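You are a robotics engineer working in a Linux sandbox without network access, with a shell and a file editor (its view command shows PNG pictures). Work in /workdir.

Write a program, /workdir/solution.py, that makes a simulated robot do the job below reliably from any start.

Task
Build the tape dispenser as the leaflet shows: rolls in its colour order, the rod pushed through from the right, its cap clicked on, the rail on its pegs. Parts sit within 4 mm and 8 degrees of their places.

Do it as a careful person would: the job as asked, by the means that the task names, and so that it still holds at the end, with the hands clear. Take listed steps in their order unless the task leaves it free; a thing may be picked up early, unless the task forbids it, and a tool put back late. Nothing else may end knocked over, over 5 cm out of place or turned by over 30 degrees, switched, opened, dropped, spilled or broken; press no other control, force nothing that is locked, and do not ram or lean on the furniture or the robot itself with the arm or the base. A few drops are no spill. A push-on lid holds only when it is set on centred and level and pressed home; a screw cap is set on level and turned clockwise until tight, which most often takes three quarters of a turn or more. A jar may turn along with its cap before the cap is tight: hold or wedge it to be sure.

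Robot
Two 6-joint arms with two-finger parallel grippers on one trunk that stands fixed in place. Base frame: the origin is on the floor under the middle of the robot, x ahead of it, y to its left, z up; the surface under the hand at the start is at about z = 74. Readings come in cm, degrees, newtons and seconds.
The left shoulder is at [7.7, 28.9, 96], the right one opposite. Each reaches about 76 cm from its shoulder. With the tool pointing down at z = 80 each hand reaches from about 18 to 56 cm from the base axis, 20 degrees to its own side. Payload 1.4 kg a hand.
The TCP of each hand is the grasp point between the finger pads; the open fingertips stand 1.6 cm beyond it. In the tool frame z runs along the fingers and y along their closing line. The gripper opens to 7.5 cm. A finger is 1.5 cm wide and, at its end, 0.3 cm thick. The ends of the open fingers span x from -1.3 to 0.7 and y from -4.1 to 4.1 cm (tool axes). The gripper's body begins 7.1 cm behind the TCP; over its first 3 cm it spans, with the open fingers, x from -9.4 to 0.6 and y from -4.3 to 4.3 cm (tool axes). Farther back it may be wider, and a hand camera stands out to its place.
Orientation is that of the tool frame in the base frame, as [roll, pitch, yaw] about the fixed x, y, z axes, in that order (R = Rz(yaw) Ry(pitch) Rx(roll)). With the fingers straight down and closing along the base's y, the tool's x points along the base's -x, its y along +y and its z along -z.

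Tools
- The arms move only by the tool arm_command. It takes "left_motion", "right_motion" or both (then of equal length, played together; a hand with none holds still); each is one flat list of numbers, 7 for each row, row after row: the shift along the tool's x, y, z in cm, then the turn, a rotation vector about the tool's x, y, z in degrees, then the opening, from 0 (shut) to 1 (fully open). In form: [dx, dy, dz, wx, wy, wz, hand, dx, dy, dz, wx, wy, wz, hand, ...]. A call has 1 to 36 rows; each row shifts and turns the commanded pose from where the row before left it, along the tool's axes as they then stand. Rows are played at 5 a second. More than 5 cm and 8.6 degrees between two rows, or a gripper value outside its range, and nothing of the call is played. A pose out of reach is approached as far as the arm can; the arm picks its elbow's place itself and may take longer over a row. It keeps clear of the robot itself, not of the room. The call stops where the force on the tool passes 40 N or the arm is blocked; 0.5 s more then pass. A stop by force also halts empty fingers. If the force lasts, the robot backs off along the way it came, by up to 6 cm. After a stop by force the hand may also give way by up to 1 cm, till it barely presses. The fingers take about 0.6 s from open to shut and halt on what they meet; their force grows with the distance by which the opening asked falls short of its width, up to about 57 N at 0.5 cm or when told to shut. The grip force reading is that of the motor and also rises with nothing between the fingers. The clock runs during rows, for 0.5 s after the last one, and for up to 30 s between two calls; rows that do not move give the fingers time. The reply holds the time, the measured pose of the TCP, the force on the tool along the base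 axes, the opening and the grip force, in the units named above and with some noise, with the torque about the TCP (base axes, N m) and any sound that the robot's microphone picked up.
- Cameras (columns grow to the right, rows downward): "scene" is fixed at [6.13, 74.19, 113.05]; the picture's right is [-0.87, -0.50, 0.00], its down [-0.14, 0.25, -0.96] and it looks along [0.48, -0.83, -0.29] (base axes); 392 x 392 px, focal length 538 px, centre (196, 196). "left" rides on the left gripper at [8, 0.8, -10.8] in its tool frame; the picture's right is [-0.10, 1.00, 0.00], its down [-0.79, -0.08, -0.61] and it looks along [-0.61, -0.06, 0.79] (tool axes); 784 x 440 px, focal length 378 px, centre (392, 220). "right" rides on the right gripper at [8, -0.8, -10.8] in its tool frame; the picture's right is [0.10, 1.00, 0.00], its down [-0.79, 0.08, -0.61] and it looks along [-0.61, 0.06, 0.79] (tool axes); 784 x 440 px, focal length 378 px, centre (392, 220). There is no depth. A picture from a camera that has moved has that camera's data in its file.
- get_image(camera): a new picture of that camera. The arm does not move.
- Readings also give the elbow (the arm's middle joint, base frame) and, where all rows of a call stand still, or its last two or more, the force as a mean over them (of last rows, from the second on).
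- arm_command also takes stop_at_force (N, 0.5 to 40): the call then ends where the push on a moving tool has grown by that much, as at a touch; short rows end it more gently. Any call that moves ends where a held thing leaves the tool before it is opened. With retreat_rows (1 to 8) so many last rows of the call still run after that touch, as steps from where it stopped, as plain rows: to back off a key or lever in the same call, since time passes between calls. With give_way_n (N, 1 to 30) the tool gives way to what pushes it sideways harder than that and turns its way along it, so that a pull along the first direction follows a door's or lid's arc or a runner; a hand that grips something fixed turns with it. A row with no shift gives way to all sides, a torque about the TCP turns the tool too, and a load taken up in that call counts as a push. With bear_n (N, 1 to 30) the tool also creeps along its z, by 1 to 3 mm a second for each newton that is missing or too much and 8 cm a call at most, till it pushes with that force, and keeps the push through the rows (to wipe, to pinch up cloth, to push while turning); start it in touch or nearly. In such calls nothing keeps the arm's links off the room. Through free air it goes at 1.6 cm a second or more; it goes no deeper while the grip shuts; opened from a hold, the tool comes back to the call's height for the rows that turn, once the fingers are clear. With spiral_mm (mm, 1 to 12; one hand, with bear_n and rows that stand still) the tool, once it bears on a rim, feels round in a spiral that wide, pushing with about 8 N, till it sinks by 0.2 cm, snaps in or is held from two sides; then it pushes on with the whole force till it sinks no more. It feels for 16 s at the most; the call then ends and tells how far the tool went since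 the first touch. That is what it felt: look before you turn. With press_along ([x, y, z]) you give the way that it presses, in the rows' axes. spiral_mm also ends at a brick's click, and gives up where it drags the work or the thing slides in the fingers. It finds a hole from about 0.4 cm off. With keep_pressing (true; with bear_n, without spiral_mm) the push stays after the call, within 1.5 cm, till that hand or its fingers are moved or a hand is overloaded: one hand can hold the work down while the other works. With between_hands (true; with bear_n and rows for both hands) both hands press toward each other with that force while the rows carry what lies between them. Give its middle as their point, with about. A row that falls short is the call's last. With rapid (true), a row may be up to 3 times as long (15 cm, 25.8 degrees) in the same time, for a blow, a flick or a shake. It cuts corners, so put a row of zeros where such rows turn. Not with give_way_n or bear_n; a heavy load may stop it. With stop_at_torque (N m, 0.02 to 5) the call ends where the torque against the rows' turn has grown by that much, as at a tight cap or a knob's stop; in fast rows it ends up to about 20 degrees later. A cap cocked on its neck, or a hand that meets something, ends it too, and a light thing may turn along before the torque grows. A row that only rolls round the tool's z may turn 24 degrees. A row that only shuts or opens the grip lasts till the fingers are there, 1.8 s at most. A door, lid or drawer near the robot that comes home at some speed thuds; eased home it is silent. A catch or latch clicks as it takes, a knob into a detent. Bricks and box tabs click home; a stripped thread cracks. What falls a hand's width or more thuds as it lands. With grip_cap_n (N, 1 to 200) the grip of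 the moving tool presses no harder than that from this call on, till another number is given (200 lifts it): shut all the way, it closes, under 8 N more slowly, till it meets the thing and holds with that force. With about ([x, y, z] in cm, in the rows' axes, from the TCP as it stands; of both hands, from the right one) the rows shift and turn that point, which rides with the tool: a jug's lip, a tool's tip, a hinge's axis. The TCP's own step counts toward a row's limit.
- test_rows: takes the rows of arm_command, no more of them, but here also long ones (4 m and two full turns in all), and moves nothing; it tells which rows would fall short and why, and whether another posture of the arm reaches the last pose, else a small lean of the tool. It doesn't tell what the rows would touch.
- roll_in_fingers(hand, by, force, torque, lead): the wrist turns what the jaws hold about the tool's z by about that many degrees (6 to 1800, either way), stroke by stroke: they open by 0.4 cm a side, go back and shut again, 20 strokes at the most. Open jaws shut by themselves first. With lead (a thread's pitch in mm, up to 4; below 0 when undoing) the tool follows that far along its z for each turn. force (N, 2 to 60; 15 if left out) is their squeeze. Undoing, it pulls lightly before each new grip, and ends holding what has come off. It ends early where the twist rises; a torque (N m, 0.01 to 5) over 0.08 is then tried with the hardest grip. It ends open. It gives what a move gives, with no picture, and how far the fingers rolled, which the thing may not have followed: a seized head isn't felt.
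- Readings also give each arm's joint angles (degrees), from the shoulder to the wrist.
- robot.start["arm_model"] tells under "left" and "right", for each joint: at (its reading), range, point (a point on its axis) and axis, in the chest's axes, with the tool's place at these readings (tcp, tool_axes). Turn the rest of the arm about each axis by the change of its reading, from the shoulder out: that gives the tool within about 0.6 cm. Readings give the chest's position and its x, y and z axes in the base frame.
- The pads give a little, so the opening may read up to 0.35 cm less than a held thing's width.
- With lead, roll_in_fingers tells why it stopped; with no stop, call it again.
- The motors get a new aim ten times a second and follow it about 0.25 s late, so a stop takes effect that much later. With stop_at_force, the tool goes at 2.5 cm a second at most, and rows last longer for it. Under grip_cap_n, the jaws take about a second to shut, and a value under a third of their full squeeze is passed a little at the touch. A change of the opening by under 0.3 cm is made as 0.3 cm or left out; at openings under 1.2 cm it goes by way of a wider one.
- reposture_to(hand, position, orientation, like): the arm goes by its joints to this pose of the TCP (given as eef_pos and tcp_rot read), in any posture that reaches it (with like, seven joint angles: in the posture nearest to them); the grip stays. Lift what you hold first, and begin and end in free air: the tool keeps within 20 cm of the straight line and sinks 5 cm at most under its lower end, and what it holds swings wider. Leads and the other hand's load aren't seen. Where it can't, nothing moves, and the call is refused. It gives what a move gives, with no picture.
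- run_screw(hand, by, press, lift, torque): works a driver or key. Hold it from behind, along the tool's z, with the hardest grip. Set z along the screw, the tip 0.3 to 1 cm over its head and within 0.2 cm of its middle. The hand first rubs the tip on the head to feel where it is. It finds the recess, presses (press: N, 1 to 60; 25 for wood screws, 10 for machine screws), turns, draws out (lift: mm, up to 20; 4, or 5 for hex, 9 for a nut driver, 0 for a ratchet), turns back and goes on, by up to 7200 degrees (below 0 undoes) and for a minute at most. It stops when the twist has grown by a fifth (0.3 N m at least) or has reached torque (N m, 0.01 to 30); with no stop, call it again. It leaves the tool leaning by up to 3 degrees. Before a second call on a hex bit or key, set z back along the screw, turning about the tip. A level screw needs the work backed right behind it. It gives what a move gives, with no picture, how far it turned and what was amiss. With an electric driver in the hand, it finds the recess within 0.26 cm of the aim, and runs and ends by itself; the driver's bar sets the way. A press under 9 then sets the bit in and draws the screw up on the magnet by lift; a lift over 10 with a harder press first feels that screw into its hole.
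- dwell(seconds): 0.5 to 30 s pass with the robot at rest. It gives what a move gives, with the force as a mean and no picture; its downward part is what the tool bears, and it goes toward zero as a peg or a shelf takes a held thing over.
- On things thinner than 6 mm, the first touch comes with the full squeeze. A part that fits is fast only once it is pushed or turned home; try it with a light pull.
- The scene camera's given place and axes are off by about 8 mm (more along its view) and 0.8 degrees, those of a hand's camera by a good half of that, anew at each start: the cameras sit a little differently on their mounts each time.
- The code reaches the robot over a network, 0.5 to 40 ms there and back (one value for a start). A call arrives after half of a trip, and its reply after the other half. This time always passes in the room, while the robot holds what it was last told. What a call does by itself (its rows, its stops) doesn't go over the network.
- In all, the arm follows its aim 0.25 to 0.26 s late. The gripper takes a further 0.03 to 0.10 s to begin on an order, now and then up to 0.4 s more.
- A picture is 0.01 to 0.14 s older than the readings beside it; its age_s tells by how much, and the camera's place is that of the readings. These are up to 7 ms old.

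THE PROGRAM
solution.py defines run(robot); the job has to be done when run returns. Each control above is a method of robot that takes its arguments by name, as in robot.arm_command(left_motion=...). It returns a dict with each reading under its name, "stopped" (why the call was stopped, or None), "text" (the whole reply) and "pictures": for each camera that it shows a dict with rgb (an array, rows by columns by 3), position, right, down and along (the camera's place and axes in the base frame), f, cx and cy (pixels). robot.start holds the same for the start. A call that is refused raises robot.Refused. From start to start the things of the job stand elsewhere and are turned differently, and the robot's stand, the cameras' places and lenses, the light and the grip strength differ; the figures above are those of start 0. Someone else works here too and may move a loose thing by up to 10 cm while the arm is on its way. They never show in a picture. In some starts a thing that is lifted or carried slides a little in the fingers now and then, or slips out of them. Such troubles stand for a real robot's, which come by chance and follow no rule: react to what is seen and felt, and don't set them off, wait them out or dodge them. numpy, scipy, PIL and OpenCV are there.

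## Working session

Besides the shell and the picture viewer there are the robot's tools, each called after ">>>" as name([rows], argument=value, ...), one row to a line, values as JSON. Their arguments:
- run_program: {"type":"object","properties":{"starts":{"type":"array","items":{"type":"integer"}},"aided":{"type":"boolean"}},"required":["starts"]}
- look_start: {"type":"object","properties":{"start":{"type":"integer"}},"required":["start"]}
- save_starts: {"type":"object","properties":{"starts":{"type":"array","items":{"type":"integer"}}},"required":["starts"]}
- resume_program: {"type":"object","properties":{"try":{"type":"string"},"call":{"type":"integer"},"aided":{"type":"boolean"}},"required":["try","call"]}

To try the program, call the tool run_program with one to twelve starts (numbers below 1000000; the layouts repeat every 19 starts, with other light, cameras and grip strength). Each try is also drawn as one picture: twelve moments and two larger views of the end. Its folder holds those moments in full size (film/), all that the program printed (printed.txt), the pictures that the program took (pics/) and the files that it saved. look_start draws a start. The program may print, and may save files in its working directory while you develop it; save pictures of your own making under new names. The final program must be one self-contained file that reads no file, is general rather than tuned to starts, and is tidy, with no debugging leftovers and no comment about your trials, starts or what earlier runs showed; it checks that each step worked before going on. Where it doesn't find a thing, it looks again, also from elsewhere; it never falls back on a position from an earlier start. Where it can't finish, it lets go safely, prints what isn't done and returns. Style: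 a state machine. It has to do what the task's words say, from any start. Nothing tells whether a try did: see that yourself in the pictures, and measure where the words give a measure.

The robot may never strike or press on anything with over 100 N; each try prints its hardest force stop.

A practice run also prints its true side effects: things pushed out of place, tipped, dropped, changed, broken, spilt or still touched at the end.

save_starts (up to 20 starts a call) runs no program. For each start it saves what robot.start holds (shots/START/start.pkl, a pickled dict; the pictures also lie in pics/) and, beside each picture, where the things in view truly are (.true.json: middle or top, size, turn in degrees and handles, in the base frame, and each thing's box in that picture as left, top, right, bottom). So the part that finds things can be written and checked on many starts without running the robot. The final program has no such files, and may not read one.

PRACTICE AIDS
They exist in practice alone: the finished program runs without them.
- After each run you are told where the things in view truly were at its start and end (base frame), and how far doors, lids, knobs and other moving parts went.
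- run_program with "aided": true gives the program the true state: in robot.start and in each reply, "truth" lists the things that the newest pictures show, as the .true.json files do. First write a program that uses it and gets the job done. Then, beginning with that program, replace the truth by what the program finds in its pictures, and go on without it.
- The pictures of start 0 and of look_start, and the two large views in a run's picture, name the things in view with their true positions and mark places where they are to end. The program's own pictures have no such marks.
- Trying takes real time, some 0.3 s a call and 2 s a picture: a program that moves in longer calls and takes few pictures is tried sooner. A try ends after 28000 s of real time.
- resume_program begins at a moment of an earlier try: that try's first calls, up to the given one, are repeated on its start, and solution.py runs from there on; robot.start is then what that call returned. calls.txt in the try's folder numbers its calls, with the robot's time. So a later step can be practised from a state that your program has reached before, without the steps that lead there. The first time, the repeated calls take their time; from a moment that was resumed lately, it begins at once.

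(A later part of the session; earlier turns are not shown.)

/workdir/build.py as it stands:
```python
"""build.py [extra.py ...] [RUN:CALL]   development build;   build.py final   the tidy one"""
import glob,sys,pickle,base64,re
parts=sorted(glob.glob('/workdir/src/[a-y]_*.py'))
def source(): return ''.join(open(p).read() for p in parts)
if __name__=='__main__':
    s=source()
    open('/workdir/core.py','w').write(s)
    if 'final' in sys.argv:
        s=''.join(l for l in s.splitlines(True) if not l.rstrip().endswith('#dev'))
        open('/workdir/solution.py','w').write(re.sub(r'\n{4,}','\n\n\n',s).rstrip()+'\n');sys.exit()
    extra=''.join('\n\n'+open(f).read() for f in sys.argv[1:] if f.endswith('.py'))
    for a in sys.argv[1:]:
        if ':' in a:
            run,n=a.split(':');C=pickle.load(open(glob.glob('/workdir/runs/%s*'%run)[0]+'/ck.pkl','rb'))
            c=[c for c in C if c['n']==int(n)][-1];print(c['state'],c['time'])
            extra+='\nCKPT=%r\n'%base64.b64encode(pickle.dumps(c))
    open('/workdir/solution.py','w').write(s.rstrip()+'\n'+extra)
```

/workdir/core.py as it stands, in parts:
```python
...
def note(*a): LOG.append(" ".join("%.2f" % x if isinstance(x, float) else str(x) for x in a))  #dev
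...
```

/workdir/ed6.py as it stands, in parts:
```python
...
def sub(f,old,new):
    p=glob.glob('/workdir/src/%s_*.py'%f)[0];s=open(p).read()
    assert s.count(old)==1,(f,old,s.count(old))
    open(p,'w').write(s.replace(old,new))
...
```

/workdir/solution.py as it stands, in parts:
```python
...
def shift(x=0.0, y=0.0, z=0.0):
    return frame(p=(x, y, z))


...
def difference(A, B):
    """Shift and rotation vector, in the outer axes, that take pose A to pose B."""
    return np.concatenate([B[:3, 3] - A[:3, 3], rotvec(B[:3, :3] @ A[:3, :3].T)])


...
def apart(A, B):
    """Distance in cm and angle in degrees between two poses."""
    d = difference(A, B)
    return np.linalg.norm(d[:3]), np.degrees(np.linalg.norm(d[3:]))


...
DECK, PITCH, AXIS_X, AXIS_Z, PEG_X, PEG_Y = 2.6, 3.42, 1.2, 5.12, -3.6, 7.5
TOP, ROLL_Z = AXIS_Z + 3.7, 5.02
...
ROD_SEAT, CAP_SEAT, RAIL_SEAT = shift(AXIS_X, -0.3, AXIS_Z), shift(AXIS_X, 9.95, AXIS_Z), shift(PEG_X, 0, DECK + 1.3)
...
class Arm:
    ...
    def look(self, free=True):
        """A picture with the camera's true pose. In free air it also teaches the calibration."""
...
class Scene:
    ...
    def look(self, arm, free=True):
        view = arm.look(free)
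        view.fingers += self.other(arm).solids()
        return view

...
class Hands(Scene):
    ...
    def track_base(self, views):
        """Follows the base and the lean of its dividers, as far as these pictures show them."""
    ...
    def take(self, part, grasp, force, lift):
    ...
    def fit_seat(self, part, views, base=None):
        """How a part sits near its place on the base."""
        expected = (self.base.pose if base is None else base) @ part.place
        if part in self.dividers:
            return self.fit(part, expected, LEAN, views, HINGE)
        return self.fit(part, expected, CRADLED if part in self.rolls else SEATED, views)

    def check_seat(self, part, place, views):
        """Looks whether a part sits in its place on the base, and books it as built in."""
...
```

View /workdir/v/a.png

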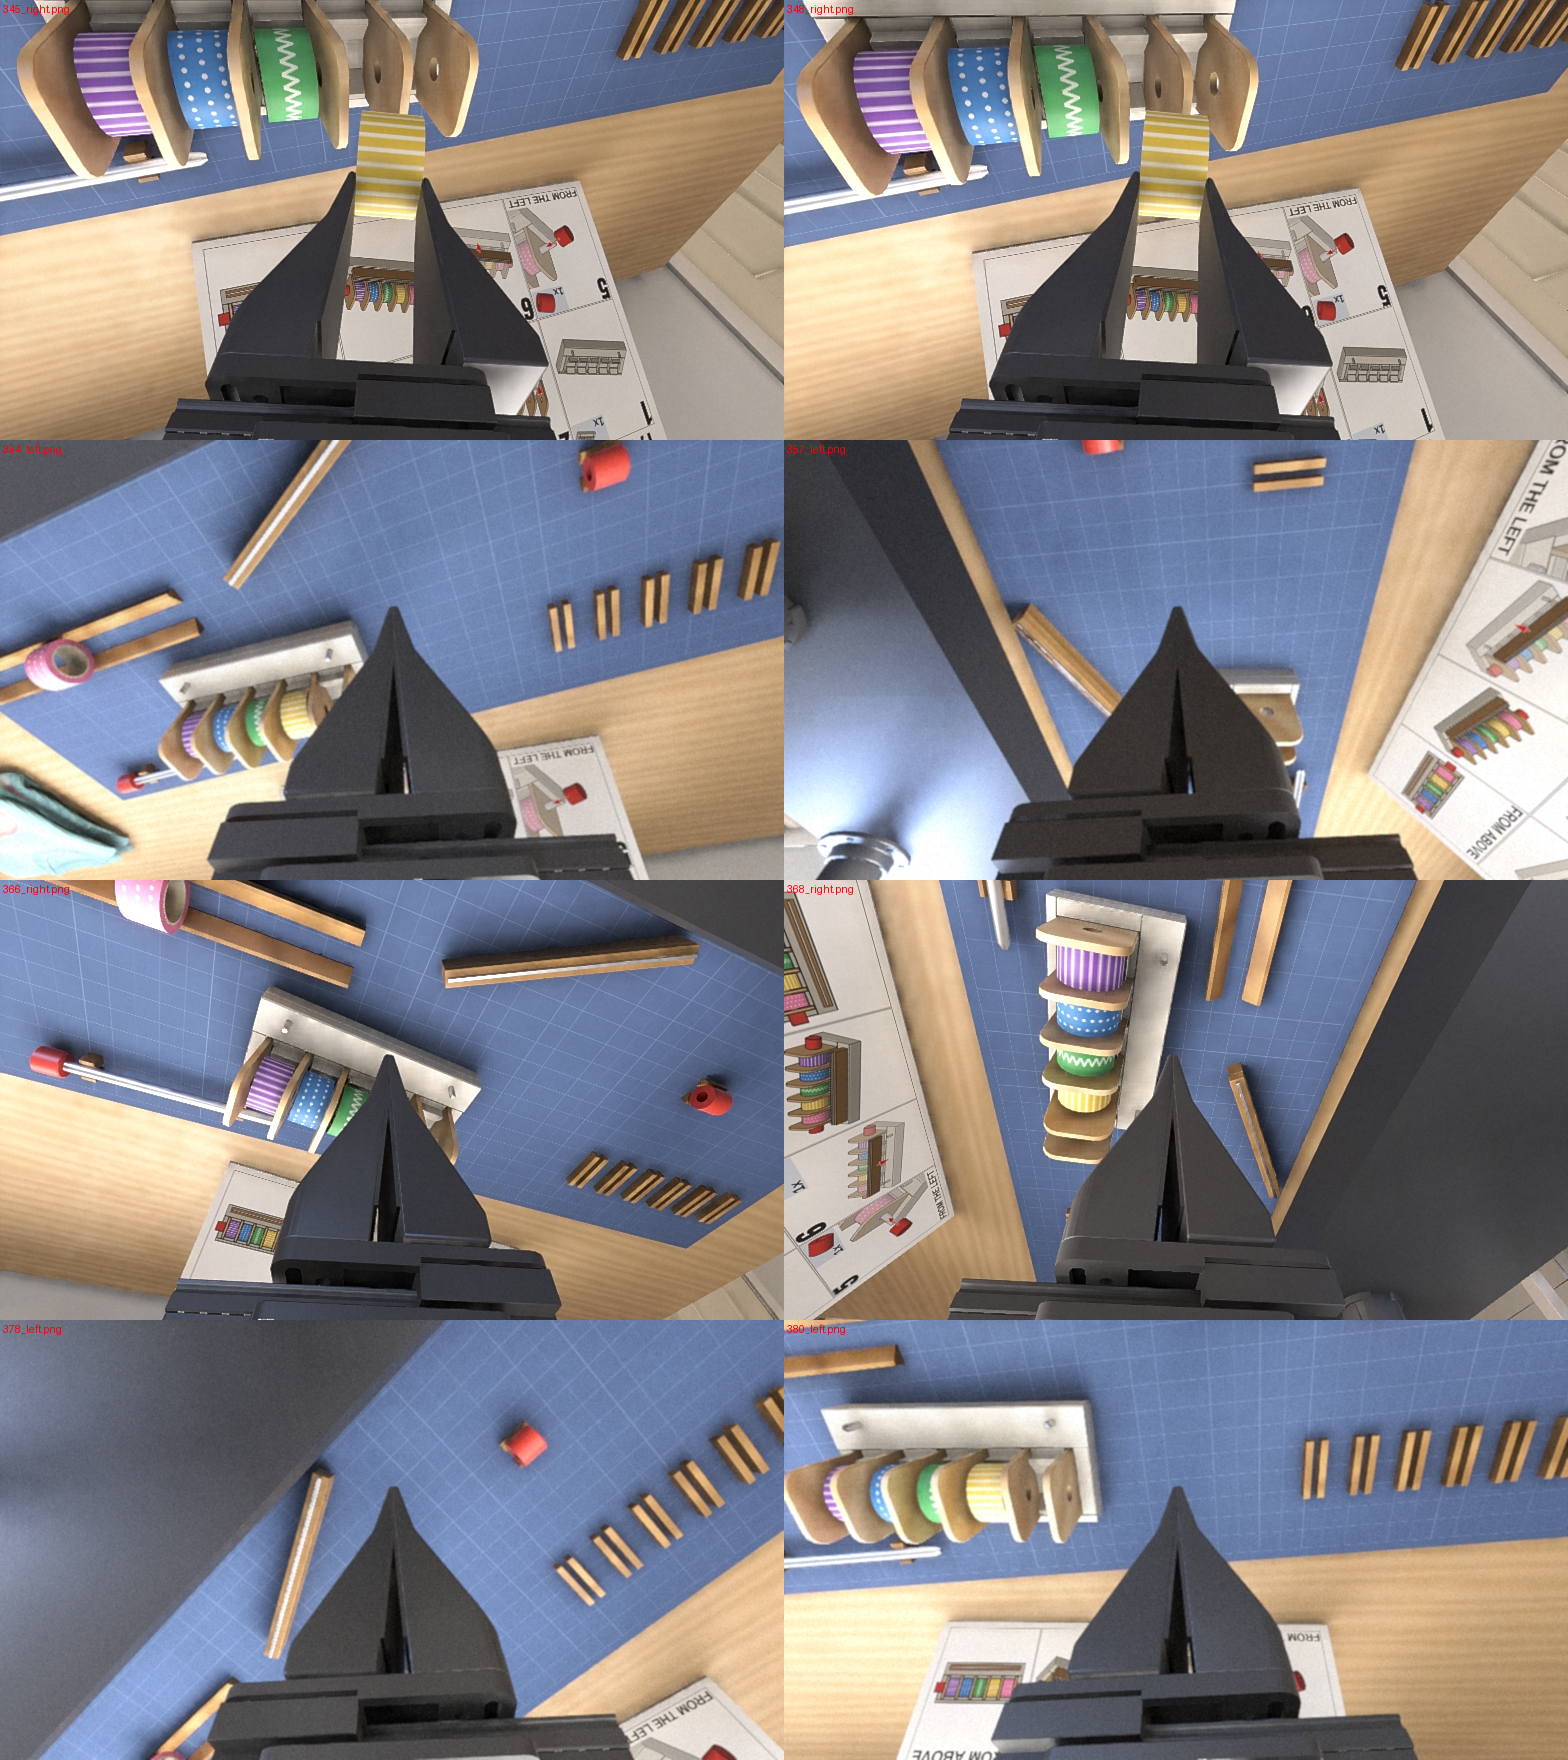

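```bash
cd /workdir && sed -n 60,137p src/e_parts.py; cat xdrop.py | head -40; grep -n "\.place" src/*.py | cut -c1-170
```

```text
    pegs = [box((PEG_X - 0.3, PEG_X + 0.3), (y - 0.3, y + 0.3), (DECK, 4.1)) for y in (PEG_Y, -PEG_Y)]
    rim, foot, edgewise = DECK + 0.07, 0.18, 0.17 * Z   # the foot of a wall shows even where the wall hardly does
    tops = ([(-1.75, -8.7), (-1.75, 8.7)], [(-1.75, 10), (-4.8, 10), (-4.8, -10), (-1.75, -10)],
            [(4.15, -10), (4.8, -10), (4.8, 10), (4.15, 10)])
    borders = [([(x, y, rim) for x, y in path], Z) for path in tops]
    borders += [([(-4.8, 10, foot), (-4.8, -10, foot)], edgewise - X)]
    for side in (1, -1):
        end = [(4.8, 10, rim), (4.8, 10, foot), (-4.8, 10, foot), (-4.8, 10, rim)]
        borders += [(np.array(end) * [side, side, 1], edgewise + side * Y),
                    ([(AXIS_X + x * side, 10 * side, DECK - 0.02) for x in (2.9, -2.9)], Z)]
        borders += [([(AXIS_X + x * side, y + 0.35 * side, DECK) for x in (-0.8, 0.8)], Z) for y in SLOTS]
    return Shape("white", [box((-4.8, 4.8), (-10, 10), (0, DECK))] + wings + pegs, borders=borders)


def divider_shape():
    corner = 1.4 * np.array([(np.cos(a), np.sin(a)) for a in np.radians(np.arange(0, 91, 18))]) + (1.4, 2.3)
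    body = [(side * x, y, z) for x, z in [*corner, (2.8, -3.7)] for side in (1, -1) for y in (-0.25, 0.25)]
    return Shape("wood", [body], outlined=[0], borders=bores(0.6, 0.25), spacing=0.15)


def roll_shape(colour):
    return Shape(colour, [drum(2.2, -1.25, 1.25, 32)], outlined=[0], borders=bores(1.67, 1.25), spacing=0.2)


BASE, DIVIDER = base_shape(), divider_shape()
CAP = Shape("red", [np.vstack([drum(1.2, -1.1, 0.95), ring(1.05, 1.1)])],
            outlined=[0], borders=bores(0.5, 1.1, [-1, -1]), spacing=0.1)
RAIL = Shape("wood", [box((-0.7, 0.7), (-8.92, 8.92), (-1.3, 1.3)), box((-0.15, 0.15), (-8.8, 8.8), (1.3, 1.7))],
             outlined=[0])
ROD = Shape(("red", "steel"), [np.vstack([ring(1.05, -10.7), drum(1.2, -10.55, -8.52)]),
                               np.vstack([drum(0.5, -8.52, 10.1), ring(0.25, 10.7)])],
            outlined=[0, 1], spacing=0.2)
ROSY = roll_shape("rosy")   # in warm light purple looks pink, so these two rolls are sought alike and then compared
ROLLS = {"pink": ROSY, **{colour: roll_shape(colour) for colour in ("yellow", "green", "blue")}, "purple": ROSY}

# The ways in which each part can rest: its pose over the mat, the turns to try, and the error of such a guess.
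HALF_TURN, FULL_TURN = np.arange(0, 180, 5), np.arange(0, 360, 5)
BASE_RESTS = [(shift(), HALF_TURN, (0.7, 0.7, 0, 0, 0, 4))]
DIVIDER_RESTS = [(shift(z=3.7), (0,), (0.8, 0.4, 0.03, 0.5, 0, 2)),
                 (shift(z=3.7), HALF_TURN[::3], (0.5, 0.4, 0.05, 5, 0, 6)),
                 (shift(z=0.25) @ spin(X, 90), FULL_TURN[::3], (0.4, 0.01, 0.4, 0.2, 8, 0.2)),
                 (shift(z=1.0) @ spin(X, 90), FULL_TURN[::3], (0.4, 0.4, 0.4, 6, 8, 6)),
                 (shift(z=4.0) @ spin(X, 90), FULL_TURN[::3], (0.4, 0.4, 0.4, 8, 8, 8)),
                 (shift(z=5.7), HALF_TURN[::3], (0.5, 0.5, 0.5, 12, 3, 6))]
ROLL_RESTS = [(shift(z=2.4), (0,), (0.8, 0.4, 0.08, 0, 0, 3)),
              (shift(z=2.25), HALF_TURN[::3], (0.5, 0.4, 0.1, 0, 0, 9)),
              (shift(z=1.25) @ spin(X, 90), (0,), (0.4, 0.05, 0.4, 1, 0, 1)),
              (shift(z=2.2) @ spin(X, 90), (0,), (0.4, 0.5, 0.4, 15, 0, 15)),
              (shift(z=10.1) @ spin(X, 90), (0,), (0.4, 0.3, 0.4, 8, 0, 8))]
CAP_RESTS = [(shift(z=1.3), FULL_TURN[:18:3], (0.55, 0.4, 0.1, 0, 0, 12)),
             (shift(z=1.1) @ spin(X, 90), (0,), (0.4, 0.03, 0.4, 0, 0, 0))]
ROD_RESTS = [(shift(z=1.4), FULL_TURN, (0.5, 0.7, 0.02, 0.1, 0, 3)),
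             (shift(z=0.87) @ spin(X, -2.1), FULL_TURN, (0.5, 0.7, 0.1, 1, 0, 3))]
RAIL_RESTS = [(shift(z=1.3), HALF_TURN, (0.5, 0.7, 0, 0, 0, 3)),
              (shift(z=0.7) @ spin(Y, 90), FULL_TURN, (0, 0.7, 0.5, 3, 0, 0)),
              (shift(z=DECK + 1.9), HALF_TURN, (0.4, 0.7, 0.5, 3, 2, 2))]


class Part:
    """A part and what is known of it: its pose on the board and, once built in, its seat on the base.

    Twins are the turns that leave it the same; guises those that leave its outline the same.
    `laid` tells in which of its rests it is put on the bare mat.
    """

    def __init__(self, name, shape, rests, twins=(), guises=(), rack=None, laid=0):
        self.name, self.shape, self.rests, self.laid = name, shape, rests, rests[laid]
        self.rack = rack and box((-rack[0], rack[0]), (-rack[1], rack[1]), (0, rack[2]))
        self.twins, self.guises = [shift(), *twins], [shift(), *guises]
        self.pose, self.spread, self.seat, self.place, self.round = None, None, None, None, False

    def alike(self):
        """The poses that it may as well be said to have."""
        if self.round and abs(self.pose[2, 1]) > 0.7:
            return [self.pose @ spin(Y, angle) for angle in range(0, 360, 30)]
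        return [(levelled(self.pose) if self.round else self.pose) @ twin for twin in self.twins]


class Dropped(Exception): pass
def arm_dropper(J,rng,which,stop=False):
    """practice only: opens the hand part-way through the first swing with each listed part"""
    follow=Arm.follow;done=[]
    def f(arm,path,opening=None,free=True,**o):
        p=arm.load
        if p is not None and p.seat is None and p not in done and which(p) and len(path)>12 and apart(arm.kin.forward(path[0]),arm.kin.forward(path[-1]))[0]>6:
            done.append(p);n=int(len(path)*rng.uniform(.15,.95));aims,_=arm.led(path)
            send({arm:[(a,arm.opening if i<n-2 else min(arm.grasp.width+1.5,7.5)) for i,a in enumerate(aims[:n+2])]});arm.resync()
            note('DROP',p.name,n/len(path),arm.pose[:3,3])
            arm.width=0
            if stop: raise Dropped
            raise Trouble('dropped')
        return follow(arm,path,opening,free,**o)
    Arm.follow=f
def landed(J):
    T={}
    for a in J.arms:
        for x in a.robot.get_image(camera=a.hand).get('truth',[])+a.robot.get_image(camera='scene').get('truth',[]): T[tuple(x['centre'])]=x
    for x in T.values():
        if x['name'] in('divider','washi tape','end cap','front rail','dispenser rod'): note('AT',x['name'],apply(J.left.cal.robot,x['centre']),x['yaw'],x.get('tilt'))
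src/e_parts.py:129:        self.pose, self.spread, self.seat, self.place, self.round = None, None, None, None, False
src/h_scene.py:225:                finds[-1].pose, finds[-1].spread, finds[-1].place = pose, spread, None
src/i_hands.py:244:        expected = (self.base.pose if base is None else base) @ part.place
src/i_hands.py:251:        part.place = place
src/j_job.py:90:                    if part.seat is None and part.place is not None and self.base.pose is not None:
src/j_job.py:91:                        self.check_seat(part, part.place, views)
src/j_job.py:95:                    part.pose = part.seat = part.place = None
src/j_job.py:177:        return sorted(self.dividers, key=lambda part: part.place[1, 3])
src/j_job.py:211:        self.rod.seat, self.rod.place, self.rod.spread = inverse(self.base.pose) @ self.rod.pose, ROD_SEAT, THREADED
src/j_job.py:220:            self.travel(arm, arm.joints(self.base.pose @ shift(z=2.8) @ part.place @ grasp.tool), grasp.opening)
src/j_job.py:222:            upright = self.base.pose @ part.place
src/j_job.py:299:        if arm.load is part and self.headroom(arm, part.place) < 0.45:
src/j_job.py:329:        self.cap.seat, self.cap.place, self.cap.spread = inverse(self.base.pose) @ self.cap.pose, CAP_SEAT, CAPPED
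src/j_job.py:385:                far, angle = apart(self.base.pose @ part.place, fit.pose)
src/j_job.py:386:                note("final", part.name, difference(self.base.pose @ part.place, fit.pose) * [1, 1, 1, 57, 57, 57], fit.support, fit.count)  #dev
src/j_job.py:396:        gap = min(abs(roll.seat[1, 3] - divider.place[1, 3]) for roll in self.rolls)
src/j_job.py:397:        return apart(divider.seat, divider.place)[1] > 2.5 or gap < PITCH / 2 - 0.3
src/j_job.py:417:            self.rail.pose = self.rail.seat = self.rail.place = None
```

```bash
cd /workdir && python3 - <<'E'
from ed6 import sub
sub('i','''    def check_seat(self, part, place, views):
        """Looks whether a part sits in its place on the base, and books it as built in."""
        part.place = place
        self.track_base(views)
        fit = self.fit_seat(part, views)
        far, angle = apart(self.base.pose @ place, fit.pose)
        note("seated", part.name, difference(self.base.pose @ place, fit.pose)''','''    def check_seat(self, part, views):
        """Looks whether a part sits in its place on the base, and books it as built in."""
        self.track_base(views)
        fit = self.fit_seat(part, views)
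        far, angle = apart(self.base.pose @ part.place, fit.pose)
        note("seated", part.name, difference(self.base.pose @ part.place, fit.pose)''')
sub('j','self.check_seat(part, part.place, views)','self.check_seat(part, views)')
sub('j','''        self.take(part, grasp, 30, 2.5)
''','''        self.take(part, grasp, 30, 2.5)
        part.place = seat
''')
sub('j','self.check_seat(part, seat, [self.look(arm)])','self.check_seat(part, [self.look(arm)])')
sub('j','''        self.take(part, grasp, 15, 2.5)
''','''        self.take(part, grasp, 15, 2.5)
        part.place = shift(AXIS_X, y, ROLL_Z)
''')
sub('j','self.check_seat(part, shift(AXIS_X, y, ROLL_Z), [self.look(arm)])','self.check_seat(part, [self.look(arm)])')
sub('j','''        self.take(self.rail, grasp, 40, 2.5)
''','''        self.take(self.rail, grasp, 40, 2.5)
        self.rail.place = RAIL_SEAT
''')
sub('j','self.check_seat(self.rail, RAIL_SEAT, [self.look(arm), self.look(watcher)])','self.check_seat(self.rail, [self.look(arm), self.look(watcher)])')
sub('j','''"""Forgets every loose part that is not where it was, or where it was last meant to sit."""''','''"""Forgets every loose part that is not where it was, nor in the place into which it may have slipped."""''')
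sub('e','''    """A part and what is known of it: its pose on the board and, once built in, its seat on the base.

''','''    """A part and what is known of it: its pose on the board and, once built in, its seat on the base.

    Its place is the seat that it is meant to have, from when a hand sets out to put it there.
''')
E
grep -n "check_seat" src/*.py; python3 build.py final && python3 lint.py; cp solution.py final_116.py; diff final_115.py final_116.py
```

```text
src/i_hands.py:249:    def check_seat(self, part, views):
src/j_job.py:91:                        self.check_seat(part, views)
src/j_job.py:147:        self.check_seat(part, [self.look(arm)])
src/j_job.py:175:        self.check_seat(part, [self.look(arm)])
src/j_job.py:377:        self.check_seat(self.rail, [self.look(arm), self.look(watcher)])
unused local candidates score
undefined set() 2377 lines
895a896
>     Its place is the seat that it is meant to have, from when a hand sets out to put it there.
1780c1781
<     def check_seat(self, part, place, views):
---
>     def check_seat(self, part, views):
1782d1782
<         part.place = place
1785c1785
<         far, angle = apart(self.base.pose @ place, fit.pose)
---
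>         far, angle = apart(self.base.pose @ part.place, fit.pose)
1966c1966
<         """Forgets every loose part that is not where it was, or where it was last meant to sit."""
---
>         """Forgets every loose part that is not where it was, nor in the place into which it may have slipped."""
1972c1972
<                         self.check_seat(part, part.place, views)
---
>                         self.check_seat(part, views)
2016a2017
>         part.place = seat
2026c2027
<         self.check_seat(part, seat, [self.look(arm)])
---
>         self.check_seat(part, [self.look(arm)])
2041a2043
>         part.place = shift(AXIS_X, y, ROLL_Z)
2053c2055
<         self.check_seat(part, shift(AXIS_X, y, ROLL_Z), [self.look(arm)])
---
>         self.check_seat(part, [self.look(arm)])
2227a2230
>         self.rail.place = RAIL_SEAT
2247c2250
<         self.check_seat(self.rail, RAIL_SEAT, [self.look(arm), self.look(watcher)])
---
>         self.check_seat(self.rail, [self.look(arm), self.look(watcher)])
```

```bash
cd /workdir && python3 - <<'E'
from ed6 import sub
sub('j','''        self.based = self.homed = self.clicked = self.checked = False
        self.drag, self.faults = 0.0, []
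''','''        self.based = self.homed = self.clicked = False
        self.drag, self.inspected, self.faults = 0.0, 0, []
''')
sub('j','''        self.check_seat(self.rail, [self.look(arm), self.look(watcher)])
        self.checked = False
''','''        self.check_seat(self.rail, [self.look(arm), self.look(watcher)])
''')
sub('j','        self.checked = True\n','        self.inspected = self.built_in()\n')
sub('j','''    def next_state(self):
''','''    def built_in(self):
        return sum(part.seat is not None for part in self.parts)

    def next_state(self):
''')
sub('j','        if not self.checked:\n','        if self.inspected != self.built_in():\n')
sub('j','stage = sum(part.seat is not None for part in self.parts)','stage = self.built_in()')
E
grep -n "checked\|inspected" src/*.py; python3 build.py final && python3 lint.py; cp solution.py final_116.py; python3 -c "import solution"; awk 'length>120' solution.py | wc -l
```

```text
src/j_job.py:19:        self.drag, self.inspected, self.faults = 0.0, 0, []
src/j_job.py:422:        self.inspected = self.built_in()
src/j_job.py:480:        if self.inspected != self.built_in():
unused local candidates score
undefined set() 2379 lines
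0
```

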